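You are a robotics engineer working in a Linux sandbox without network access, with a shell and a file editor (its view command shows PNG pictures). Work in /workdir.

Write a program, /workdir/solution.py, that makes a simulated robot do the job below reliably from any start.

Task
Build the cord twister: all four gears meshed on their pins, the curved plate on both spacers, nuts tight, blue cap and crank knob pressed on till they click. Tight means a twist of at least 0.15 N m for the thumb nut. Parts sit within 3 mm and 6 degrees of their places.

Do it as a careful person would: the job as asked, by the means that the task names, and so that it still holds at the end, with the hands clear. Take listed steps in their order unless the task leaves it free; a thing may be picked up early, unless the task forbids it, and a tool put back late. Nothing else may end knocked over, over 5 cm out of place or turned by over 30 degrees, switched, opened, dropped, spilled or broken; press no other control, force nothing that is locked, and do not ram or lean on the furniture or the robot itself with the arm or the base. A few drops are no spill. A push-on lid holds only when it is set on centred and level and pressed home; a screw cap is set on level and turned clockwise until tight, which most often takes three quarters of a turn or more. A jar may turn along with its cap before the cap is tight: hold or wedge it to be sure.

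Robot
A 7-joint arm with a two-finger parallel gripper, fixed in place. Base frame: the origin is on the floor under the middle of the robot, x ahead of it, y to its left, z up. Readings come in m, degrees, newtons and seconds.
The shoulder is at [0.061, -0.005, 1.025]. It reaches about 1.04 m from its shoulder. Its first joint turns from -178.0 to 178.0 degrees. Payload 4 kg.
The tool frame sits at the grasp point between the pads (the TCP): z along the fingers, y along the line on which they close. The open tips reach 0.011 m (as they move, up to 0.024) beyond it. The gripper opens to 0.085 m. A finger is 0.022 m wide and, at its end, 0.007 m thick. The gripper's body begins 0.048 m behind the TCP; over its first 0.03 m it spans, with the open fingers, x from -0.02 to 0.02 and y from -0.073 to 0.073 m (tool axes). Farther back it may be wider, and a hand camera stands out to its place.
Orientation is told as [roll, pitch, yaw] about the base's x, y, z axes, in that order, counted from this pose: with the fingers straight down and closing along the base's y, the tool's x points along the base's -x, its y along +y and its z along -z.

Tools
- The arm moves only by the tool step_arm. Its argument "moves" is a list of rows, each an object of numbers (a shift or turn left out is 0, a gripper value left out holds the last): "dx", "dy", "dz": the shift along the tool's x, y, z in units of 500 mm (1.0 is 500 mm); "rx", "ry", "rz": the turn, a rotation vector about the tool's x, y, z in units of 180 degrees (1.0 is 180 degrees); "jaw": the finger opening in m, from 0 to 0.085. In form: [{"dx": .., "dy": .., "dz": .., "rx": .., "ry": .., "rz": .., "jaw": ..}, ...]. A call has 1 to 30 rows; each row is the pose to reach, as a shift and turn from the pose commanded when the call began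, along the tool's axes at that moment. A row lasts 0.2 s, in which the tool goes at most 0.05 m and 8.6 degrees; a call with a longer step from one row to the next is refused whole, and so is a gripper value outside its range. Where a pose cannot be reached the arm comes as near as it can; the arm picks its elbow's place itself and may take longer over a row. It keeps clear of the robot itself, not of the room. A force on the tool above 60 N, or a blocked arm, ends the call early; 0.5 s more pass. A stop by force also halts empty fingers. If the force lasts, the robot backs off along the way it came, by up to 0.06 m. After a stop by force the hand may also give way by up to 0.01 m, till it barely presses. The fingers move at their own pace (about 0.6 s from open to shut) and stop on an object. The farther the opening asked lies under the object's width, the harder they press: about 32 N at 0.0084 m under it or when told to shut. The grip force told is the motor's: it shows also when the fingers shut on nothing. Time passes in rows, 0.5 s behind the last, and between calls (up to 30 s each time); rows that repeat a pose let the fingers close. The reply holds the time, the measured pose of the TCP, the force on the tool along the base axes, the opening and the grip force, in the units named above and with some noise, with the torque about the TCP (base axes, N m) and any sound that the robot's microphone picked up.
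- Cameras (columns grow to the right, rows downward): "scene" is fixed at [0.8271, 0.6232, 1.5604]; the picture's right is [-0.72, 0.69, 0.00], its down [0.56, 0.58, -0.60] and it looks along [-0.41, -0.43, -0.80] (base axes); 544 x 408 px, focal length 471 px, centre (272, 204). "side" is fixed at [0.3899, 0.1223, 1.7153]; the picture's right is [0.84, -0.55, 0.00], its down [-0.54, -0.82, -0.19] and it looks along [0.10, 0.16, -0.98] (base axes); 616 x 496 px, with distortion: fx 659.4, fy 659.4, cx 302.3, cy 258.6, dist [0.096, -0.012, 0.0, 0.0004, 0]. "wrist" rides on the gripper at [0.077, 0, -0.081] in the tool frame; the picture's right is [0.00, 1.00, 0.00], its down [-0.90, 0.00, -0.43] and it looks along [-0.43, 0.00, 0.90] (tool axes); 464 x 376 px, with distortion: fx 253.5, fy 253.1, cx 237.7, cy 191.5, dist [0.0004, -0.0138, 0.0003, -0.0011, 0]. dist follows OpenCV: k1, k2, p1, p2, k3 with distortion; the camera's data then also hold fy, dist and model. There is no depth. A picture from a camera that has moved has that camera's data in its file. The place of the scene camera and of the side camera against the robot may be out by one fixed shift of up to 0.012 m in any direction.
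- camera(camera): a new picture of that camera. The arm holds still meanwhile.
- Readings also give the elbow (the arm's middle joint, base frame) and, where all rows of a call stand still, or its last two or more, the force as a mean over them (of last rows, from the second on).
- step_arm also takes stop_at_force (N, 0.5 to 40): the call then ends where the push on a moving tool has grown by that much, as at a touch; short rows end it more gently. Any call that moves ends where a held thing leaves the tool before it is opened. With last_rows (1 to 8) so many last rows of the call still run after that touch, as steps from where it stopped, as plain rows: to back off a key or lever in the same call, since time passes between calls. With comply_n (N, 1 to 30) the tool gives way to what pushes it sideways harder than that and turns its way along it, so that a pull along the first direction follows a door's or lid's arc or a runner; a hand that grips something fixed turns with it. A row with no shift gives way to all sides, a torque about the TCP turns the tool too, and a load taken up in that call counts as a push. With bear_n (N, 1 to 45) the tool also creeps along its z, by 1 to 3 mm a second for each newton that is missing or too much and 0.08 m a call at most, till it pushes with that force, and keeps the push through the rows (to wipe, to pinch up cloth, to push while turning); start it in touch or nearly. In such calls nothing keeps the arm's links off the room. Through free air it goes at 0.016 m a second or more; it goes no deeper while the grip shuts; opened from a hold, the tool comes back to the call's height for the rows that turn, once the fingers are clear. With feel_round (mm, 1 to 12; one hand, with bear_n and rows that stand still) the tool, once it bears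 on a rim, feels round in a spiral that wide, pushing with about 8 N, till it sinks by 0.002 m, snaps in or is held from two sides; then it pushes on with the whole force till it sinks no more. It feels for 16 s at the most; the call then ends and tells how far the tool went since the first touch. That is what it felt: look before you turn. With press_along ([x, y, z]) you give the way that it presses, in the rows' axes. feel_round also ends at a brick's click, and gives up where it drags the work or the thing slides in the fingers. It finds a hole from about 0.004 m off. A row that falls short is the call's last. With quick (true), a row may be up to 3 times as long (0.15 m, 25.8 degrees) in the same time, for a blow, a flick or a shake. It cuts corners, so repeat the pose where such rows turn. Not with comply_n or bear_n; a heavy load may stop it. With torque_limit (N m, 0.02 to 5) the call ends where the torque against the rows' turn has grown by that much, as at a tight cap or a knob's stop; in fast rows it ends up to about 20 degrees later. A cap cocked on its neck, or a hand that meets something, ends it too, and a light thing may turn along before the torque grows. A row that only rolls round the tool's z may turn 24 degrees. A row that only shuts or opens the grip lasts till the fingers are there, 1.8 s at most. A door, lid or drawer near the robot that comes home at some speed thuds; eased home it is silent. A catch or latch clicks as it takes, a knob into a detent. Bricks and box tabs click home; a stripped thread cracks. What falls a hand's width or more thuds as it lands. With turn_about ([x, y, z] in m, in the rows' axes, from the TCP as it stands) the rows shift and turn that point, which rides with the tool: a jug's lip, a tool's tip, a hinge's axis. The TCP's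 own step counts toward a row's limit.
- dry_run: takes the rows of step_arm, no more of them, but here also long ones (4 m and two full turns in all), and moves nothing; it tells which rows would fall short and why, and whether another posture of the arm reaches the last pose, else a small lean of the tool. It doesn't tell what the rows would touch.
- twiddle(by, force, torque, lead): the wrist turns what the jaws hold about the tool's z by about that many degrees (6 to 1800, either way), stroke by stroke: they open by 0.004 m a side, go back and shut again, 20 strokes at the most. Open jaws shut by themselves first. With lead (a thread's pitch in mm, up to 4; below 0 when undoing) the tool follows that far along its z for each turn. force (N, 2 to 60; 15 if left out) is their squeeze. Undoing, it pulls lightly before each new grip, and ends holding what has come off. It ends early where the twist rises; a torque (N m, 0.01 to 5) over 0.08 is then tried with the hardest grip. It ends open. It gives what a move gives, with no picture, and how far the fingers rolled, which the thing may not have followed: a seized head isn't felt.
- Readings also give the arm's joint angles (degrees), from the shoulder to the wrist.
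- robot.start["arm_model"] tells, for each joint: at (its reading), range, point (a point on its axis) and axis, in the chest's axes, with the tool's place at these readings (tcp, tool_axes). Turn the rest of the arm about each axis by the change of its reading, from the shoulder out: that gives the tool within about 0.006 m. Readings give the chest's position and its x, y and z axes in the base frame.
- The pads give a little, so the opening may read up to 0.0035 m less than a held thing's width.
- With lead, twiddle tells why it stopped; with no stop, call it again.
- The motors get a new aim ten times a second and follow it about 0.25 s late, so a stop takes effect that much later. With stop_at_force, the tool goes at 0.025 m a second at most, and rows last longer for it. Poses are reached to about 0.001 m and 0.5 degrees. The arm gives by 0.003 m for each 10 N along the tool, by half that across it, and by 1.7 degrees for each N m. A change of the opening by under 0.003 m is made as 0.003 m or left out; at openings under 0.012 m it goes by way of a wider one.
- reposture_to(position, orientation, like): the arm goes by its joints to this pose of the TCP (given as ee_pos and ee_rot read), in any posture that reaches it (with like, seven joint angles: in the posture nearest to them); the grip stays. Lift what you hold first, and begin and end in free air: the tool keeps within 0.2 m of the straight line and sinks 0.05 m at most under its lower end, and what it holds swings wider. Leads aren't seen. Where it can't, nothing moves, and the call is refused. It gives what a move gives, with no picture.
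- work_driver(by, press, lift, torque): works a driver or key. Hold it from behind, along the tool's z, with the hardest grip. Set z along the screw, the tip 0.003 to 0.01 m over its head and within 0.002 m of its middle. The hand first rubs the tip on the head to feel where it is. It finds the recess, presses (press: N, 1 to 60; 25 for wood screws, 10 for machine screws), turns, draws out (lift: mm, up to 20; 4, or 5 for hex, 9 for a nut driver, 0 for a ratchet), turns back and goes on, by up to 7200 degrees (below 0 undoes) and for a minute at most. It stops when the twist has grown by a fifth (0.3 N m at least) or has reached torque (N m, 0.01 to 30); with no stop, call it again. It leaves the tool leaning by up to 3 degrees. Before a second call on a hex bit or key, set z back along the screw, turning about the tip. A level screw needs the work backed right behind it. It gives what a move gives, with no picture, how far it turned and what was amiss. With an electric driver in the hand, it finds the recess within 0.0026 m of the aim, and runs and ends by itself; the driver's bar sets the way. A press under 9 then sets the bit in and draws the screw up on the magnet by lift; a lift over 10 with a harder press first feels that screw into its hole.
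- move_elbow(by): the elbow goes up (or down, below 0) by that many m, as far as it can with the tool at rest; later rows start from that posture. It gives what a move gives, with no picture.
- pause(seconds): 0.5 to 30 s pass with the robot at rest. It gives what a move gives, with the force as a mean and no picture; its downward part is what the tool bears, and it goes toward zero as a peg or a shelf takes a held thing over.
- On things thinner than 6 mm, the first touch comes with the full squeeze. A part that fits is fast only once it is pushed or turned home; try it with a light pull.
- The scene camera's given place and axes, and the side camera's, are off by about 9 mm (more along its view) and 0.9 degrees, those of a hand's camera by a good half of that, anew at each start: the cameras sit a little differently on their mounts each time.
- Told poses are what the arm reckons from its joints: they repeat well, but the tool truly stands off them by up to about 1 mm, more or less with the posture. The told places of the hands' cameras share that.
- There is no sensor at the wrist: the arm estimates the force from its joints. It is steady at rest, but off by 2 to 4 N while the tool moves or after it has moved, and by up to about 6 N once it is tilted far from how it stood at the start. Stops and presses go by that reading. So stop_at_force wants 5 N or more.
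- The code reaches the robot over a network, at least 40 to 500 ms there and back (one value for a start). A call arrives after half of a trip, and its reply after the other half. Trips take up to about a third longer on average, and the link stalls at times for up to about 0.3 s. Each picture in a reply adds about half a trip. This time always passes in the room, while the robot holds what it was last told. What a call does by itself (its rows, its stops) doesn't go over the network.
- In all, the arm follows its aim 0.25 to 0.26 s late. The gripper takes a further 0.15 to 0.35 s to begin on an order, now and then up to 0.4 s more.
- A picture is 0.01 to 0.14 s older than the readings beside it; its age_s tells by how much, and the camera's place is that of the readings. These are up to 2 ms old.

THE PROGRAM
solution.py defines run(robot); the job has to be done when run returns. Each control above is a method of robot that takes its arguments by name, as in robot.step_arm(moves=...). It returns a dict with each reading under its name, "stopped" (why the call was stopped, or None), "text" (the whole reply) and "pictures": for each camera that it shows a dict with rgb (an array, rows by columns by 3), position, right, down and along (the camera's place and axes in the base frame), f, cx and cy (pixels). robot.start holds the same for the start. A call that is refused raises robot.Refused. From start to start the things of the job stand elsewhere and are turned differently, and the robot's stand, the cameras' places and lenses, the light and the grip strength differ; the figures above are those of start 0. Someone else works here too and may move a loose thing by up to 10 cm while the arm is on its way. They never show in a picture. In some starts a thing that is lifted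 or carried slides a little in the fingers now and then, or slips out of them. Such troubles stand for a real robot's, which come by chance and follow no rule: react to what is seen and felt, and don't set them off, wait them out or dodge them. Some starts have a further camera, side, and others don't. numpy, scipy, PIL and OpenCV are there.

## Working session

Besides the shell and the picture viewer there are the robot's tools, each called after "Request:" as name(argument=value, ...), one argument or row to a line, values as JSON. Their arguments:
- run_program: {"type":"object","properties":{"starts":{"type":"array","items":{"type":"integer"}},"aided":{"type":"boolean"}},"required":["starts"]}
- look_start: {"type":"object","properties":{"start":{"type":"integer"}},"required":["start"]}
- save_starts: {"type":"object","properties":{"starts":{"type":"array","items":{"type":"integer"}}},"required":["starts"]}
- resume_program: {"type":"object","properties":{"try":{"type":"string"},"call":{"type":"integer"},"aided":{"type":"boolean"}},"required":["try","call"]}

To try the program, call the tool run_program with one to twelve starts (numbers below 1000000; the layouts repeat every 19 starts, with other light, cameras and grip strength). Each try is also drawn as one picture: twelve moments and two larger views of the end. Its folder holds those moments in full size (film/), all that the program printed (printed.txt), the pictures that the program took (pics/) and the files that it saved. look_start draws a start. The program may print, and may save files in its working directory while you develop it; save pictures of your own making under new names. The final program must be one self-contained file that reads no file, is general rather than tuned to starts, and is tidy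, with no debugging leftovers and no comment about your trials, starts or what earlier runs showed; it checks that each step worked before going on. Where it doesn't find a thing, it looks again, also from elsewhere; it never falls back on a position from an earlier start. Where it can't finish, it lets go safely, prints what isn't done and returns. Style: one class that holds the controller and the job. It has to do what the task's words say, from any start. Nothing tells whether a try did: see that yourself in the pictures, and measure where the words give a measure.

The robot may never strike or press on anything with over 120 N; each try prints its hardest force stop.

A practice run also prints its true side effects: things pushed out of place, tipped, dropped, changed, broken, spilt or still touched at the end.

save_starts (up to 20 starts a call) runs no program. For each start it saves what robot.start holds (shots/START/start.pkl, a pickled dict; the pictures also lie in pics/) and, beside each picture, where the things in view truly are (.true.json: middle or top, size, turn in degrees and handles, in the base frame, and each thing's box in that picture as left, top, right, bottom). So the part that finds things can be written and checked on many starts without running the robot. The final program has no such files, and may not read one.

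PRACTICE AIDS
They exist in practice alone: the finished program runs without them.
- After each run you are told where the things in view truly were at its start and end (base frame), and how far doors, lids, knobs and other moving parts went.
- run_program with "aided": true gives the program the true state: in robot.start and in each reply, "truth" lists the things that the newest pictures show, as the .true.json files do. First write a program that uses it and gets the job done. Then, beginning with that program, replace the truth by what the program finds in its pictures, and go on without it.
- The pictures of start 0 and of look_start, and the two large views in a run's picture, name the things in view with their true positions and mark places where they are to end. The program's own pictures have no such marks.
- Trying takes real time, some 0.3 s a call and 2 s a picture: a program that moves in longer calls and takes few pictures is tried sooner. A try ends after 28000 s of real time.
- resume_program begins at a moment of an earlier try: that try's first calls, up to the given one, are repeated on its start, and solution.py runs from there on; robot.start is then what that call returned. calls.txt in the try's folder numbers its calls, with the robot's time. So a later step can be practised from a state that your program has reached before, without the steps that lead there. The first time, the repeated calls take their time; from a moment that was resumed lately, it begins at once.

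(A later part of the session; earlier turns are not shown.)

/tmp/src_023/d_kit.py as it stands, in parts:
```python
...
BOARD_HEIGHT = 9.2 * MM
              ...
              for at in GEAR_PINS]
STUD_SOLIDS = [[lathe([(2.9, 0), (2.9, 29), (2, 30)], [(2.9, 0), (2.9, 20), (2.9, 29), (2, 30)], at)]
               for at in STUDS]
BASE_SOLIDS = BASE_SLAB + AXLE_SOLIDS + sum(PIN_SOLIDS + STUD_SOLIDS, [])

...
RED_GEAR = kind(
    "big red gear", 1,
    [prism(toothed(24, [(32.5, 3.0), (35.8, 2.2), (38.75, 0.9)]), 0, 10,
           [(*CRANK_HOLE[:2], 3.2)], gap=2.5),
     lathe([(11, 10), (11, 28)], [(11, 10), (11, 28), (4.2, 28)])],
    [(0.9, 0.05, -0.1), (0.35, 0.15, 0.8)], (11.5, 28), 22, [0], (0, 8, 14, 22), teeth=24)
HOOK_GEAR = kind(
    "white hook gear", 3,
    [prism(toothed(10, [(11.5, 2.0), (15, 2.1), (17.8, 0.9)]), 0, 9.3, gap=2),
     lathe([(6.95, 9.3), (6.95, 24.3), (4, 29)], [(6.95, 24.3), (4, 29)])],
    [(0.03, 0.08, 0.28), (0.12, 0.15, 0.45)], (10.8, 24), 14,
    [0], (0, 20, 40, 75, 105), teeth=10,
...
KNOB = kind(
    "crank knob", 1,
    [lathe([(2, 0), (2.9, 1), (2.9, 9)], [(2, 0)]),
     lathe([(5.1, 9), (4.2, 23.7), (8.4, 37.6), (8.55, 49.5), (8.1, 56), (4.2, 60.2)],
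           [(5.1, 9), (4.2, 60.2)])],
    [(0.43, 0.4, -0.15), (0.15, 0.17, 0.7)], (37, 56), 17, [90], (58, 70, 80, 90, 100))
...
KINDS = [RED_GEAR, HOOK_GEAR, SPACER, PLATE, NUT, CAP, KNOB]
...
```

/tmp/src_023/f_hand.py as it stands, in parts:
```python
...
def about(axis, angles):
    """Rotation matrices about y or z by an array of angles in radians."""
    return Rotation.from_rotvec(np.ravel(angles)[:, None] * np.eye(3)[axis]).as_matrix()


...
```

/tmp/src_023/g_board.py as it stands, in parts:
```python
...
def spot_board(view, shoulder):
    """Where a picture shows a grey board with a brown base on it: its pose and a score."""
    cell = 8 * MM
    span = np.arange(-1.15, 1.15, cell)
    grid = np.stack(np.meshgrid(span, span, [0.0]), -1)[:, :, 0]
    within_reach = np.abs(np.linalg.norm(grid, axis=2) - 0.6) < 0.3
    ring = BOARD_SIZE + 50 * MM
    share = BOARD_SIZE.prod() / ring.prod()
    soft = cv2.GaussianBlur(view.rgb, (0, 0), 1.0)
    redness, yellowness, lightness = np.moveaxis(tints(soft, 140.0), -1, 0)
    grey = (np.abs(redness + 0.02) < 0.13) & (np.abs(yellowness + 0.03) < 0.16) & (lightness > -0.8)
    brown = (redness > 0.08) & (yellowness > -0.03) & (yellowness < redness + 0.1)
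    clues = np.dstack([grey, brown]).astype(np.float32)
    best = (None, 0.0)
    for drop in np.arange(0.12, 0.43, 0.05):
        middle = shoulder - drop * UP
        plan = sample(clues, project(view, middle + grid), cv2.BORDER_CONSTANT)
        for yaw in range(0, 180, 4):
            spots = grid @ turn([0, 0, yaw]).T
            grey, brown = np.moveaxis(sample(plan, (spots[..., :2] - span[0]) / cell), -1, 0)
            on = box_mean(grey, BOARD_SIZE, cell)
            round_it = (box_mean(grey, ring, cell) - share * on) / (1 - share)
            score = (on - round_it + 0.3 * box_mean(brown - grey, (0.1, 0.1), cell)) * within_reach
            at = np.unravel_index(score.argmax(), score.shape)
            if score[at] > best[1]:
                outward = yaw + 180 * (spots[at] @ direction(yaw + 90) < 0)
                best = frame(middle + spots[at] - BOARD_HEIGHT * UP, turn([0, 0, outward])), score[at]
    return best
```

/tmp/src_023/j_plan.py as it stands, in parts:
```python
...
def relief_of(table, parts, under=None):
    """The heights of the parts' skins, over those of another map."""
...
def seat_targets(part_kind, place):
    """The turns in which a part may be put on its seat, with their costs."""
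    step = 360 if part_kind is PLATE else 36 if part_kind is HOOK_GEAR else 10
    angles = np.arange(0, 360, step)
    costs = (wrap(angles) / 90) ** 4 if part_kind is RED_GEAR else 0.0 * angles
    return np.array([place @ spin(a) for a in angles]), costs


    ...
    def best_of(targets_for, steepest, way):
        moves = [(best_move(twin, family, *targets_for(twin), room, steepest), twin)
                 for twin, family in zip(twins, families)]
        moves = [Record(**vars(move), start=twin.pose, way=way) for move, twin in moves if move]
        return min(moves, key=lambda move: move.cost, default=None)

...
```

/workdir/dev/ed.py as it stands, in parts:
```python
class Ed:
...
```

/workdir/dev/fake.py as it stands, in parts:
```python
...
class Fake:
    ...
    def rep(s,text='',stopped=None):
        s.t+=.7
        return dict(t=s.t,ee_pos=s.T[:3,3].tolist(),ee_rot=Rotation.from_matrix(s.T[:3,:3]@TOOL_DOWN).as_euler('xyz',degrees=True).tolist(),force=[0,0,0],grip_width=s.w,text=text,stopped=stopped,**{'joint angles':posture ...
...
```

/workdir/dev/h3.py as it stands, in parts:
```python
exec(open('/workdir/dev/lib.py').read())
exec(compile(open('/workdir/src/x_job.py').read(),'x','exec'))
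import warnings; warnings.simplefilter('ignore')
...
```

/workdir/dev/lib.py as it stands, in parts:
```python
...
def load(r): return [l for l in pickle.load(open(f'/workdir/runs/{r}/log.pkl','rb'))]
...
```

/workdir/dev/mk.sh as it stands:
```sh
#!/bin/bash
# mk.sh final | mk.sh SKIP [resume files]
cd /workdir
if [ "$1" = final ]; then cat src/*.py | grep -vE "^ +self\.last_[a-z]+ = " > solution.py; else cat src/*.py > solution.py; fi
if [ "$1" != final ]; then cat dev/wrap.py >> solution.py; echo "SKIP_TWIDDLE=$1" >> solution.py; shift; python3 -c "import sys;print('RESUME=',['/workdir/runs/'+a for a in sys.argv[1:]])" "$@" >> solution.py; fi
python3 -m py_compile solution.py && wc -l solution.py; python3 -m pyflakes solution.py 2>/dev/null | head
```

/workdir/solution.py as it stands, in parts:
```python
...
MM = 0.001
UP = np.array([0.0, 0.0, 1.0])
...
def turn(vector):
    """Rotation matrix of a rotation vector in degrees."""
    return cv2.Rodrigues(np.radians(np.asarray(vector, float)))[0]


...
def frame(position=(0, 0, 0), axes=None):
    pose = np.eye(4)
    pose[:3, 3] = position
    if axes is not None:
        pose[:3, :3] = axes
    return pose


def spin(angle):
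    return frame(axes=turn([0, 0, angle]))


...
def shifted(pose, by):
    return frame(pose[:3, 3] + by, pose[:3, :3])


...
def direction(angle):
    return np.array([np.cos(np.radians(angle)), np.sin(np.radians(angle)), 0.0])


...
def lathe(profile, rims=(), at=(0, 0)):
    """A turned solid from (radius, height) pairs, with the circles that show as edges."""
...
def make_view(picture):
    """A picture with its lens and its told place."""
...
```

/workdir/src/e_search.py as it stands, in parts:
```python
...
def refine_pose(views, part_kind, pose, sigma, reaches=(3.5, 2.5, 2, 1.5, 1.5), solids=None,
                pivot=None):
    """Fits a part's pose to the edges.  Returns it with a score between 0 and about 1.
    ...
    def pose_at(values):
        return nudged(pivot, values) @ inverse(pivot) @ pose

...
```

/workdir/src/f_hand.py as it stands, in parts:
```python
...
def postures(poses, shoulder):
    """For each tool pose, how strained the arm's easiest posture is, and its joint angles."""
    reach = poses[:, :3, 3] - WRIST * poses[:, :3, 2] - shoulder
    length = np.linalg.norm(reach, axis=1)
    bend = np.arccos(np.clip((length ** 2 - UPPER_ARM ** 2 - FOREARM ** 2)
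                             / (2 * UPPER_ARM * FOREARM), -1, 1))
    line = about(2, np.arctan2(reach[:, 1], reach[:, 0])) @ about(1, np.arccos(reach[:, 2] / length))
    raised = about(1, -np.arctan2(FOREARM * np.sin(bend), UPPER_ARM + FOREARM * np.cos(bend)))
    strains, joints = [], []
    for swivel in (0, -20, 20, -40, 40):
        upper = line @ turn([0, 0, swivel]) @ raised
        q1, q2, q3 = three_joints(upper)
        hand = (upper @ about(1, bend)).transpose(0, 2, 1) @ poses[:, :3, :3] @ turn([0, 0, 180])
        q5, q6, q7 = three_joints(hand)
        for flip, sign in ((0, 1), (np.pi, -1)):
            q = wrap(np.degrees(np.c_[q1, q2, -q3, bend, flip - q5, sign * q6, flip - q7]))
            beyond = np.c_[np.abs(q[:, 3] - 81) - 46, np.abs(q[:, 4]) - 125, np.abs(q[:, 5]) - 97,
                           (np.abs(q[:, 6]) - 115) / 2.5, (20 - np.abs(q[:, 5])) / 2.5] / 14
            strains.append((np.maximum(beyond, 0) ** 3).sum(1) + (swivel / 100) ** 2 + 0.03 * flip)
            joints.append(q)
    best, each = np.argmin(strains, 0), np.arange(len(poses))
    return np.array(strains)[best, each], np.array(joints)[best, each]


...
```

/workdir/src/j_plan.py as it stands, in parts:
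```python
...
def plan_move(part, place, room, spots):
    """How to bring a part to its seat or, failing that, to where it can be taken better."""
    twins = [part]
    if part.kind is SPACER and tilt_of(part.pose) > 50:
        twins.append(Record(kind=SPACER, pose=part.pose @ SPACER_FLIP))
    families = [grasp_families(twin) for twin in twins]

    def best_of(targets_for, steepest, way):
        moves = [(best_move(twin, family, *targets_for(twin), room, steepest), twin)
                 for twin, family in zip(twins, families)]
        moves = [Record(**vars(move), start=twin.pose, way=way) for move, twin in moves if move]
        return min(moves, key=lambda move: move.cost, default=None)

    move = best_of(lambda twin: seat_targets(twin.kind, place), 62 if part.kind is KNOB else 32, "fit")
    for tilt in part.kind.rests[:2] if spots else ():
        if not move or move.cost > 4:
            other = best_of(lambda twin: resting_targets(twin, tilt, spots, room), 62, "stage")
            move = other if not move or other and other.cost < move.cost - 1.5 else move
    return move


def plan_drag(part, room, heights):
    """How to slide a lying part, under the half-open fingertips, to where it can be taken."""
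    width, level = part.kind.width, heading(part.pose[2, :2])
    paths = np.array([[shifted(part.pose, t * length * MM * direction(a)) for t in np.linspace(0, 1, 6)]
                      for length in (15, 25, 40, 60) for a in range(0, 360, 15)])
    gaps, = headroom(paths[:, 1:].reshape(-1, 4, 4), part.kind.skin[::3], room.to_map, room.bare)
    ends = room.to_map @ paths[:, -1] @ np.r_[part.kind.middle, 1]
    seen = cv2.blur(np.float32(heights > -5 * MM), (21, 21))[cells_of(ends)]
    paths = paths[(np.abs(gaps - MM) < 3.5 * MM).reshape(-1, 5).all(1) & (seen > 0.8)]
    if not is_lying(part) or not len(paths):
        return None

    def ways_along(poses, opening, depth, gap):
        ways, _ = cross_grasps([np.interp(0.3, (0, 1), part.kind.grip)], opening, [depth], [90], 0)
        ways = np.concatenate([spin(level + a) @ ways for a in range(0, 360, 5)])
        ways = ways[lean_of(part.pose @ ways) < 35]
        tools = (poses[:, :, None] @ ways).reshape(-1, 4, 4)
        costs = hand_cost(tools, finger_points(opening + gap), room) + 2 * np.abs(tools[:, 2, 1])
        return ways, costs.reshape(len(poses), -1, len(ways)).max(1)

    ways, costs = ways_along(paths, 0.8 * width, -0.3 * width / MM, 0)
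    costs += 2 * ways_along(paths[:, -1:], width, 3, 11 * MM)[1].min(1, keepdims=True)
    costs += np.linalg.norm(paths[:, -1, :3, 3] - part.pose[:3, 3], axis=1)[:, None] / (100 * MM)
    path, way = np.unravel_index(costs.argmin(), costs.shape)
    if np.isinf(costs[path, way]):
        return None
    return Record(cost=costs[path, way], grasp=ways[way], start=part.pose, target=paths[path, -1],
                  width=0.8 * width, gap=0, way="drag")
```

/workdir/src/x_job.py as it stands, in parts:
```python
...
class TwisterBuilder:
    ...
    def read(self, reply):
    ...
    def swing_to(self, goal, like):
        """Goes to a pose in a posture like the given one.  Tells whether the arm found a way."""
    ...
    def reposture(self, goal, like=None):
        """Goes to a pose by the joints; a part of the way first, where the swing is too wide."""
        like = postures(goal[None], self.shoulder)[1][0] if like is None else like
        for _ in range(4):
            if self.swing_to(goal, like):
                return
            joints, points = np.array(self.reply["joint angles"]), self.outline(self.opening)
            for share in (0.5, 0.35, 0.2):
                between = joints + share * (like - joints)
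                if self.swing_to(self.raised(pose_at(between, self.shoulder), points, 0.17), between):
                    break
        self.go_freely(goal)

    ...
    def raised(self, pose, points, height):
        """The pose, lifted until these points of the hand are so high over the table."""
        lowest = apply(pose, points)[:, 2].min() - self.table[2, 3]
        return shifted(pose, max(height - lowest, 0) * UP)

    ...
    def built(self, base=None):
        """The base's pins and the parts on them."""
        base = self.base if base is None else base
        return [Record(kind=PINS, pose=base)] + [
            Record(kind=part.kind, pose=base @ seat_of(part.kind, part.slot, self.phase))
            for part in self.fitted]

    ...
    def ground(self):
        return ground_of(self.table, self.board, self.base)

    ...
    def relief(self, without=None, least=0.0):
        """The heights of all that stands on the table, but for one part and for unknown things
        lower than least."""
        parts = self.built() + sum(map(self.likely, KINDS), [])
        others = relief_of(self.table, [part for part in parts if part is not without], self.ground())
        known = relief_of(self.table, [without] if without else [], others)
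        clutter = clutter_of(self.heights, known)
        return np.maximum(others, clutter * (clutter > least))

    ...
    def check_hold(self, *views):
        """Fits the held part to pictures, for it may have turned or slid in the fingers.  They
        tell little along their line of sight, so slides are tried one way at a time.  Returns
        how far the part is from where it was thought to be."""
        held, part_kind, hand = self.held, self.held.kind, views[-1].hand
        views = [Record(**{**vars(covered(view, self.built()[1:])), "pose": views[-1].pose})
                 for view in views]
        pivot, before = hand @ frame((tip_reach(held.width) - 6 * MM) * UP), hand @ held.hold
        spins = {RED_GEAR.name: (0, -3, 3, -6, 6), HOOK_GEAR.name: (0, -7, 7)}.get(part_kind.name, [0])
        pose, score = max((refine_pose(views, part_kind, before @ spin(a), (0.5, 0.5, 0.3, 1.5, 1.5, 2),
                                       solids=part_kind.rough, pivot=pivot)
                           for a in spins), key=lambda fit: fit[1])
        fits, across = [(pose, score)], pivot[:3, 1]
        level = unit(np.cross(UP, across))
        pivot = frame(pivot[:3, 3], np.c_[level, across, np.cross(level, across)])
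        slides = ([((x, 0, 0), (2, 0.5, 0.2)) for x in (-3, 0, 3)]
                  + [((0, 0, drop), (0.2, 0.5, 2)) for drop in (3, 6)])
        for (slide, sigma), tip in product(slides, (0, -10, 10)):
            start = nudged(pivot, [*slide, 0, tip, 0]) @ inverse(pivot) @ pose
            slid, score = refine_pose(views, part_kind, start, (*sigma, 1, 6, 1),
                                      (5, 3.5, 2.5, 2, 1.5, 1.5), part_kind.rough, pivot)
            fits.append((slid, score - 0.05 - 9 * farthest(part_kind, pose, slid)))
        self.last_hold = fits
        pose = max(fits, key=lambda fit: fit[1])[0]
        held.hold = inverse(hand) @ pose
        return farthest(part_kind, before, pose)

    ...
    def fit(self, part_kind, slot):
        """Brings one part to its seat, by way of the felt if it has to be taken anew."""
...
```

```bash
cd /workdir; export OMP_NUM_THREADS=1; python3 - <<'EOF'
exec(open('/workdir/dev/ed.py').read())
with Ed('src/d_kit.py') as e:
    e.rep('''STUD_SOLIDS = [[lathe([(2.9, 0), (2.9, 29), (2, 30)], [(2.9, 0), (2.9, 20), (2.9, 29), (2, 30)], at)]
''','''STUD_SOLIDS = [[lathe([(2.9, 0), (2.9, 29), (2, 30)],
                      [(2.9, 0), (2.9, 20), (2.9, 29), (2, 30)], at)]
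''')
with Ed('src/f_hand.py') as e:
    e.rep('''    line = about(2, np.arctan2(reach[:, 1], reach[:, 0])) @ about(1, np.arccos(reach[:, 2] / length))
''','''    line = (about(2, np.arctan2(reach[:, 1], reach[:, 0]))
            @ about(1, np.arccos(reach[:, 2] / length)))
''')
with Ed('src/g_board.py') as e:
    e.rep('''                best = frame(middle + spots[at] - BOARD_HEIGHT * UP, turn([0, 0, outward])), score[at]
''','''                best = frame(middle + spots[at] - BOARD_HEIGHT * UP) @ spin(outward), score[at]
''')
with Ed('src/j_plan.py') as e:
    e.rep('''    move = best_of(lambda twin: seat_targets(twin.kind, place), 62 if part.kind is KNOB else 32, "fit")
''','''    steepest = 62 if part.kind is KNOB else 32
    move = best_of(lambda twin: seat_targets(twin.kind, place), steepest, "fit")
''')
    e.rep('''    paths = np.array([[shifted(part.pose, t * length * MM * direction(a)) for t in np.linspace(0, 1, 6)]
''','''    paths = np.array([[shifted(part.pose, way * MM * direction(a))
                       for way in np.linspace(0, length, 6)]
''')
s=open('src/e_search.py').read().replace('pose_at(','posed('); open('src/e_search.py','w').write(s)
with Ed('src/x_job.py') as e:
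    e.rep('''                if self.swing_to(self.raised(pose_at(between, self.shoulder), points, 0.17), between):
''','''                halt = self.raised(pose_at(between, self.shoulder), points, 0.17)
                if self.swing_to(halt, between):
''')
    e.rep('''        parts = self.built() + sum(map(self.likely, KINDS), [])
        others = relief_of(self.table, [part for part in parts if part is not without], self.ground())
''','''        parts = self.built() + sum(map(self.likely, KINDS), [])
        parts = [part for part in parts if part is not without]
        others = relief_of(self.table, parts, self.ground())
''')
    e.rep('''        spins = {RED_GEAR.name: (0, -3, 3, -6, 6), HOOK_GEAR.name: (0, -7, 7)}.get(part_kind.name, [0])
        pose, score = max((refine_pose(views, part_kind, before @ spin(a), (0.5, 0.5, 0.3, 1.5, 1.5, 2),
                                       solids=part_kind.rough, pivot=pivot)
                           for a in spins), key=lambda fit: fit[1])
''','''        spins = {RED_GEAR.name: (0, -3, 3, -6, 6), HOOK_GEAR.name: (0, -7, 7)}
        pose, score = max((refine_pose(views, part_kind, before @ spin(a),
                                       (0.5, 0.5, 0.3, 1.5, 1.5, 2), solids=part_kind.rough,
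                                       pivot=pivot)
                           for a in spins.get(part_kind.name, [0])), key=lambda fit: fit[1])
''')
EOF
dev/mk.sh final; awk 'length>100' solution.py; grep -n "self.last_[a-z]* =" solution.py; python3 dev/fake.py 3; python3 dev/fake.py 8 0.02; python3 - <<'EOF'
import pickle,sys,numpy as np
exec(open('/workdir/solution.py').read())
S=pickle.load(open('/workdir/shots/3/start.pkl','rb'))
v=make_view(S['pictures']['scene']); print(spot_board(v,np.array([.061,-.005,1.025])))
EOF
cp -r src /tmp/src_024
```

```text
2205 solution.py
The cord twister is built.
real 13.676926136016846
white hook gear: the hand was stopped on its way
white hook gear: the hand was stopped on its way
black spacer: the hand was stopped on its way
curved plate: the hand was stopped on its way
thumb nut: the hand was stopped on its way
blue hub cap: the hand was stopped on its way
blue hub cap: the hand was stopped on its way
crank knob: the hand was stopped on its way
crank knob: the hand was stopped on its way
The cord twister is built.
real 17.7455894947052
(array([[ 0.7193398 ,  0.69465837,  0.        ,  0.62994952],
       [-0.69465837,  0.7193398 ,  0.        ,  0.29913228],
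       [ 0.        ,  0.        ,  1.        ,  0.7958    ],
       [ 0.        ,  0.        ,  0.        ,  1.        ]]), np.float64(0.7105801481949654))
```

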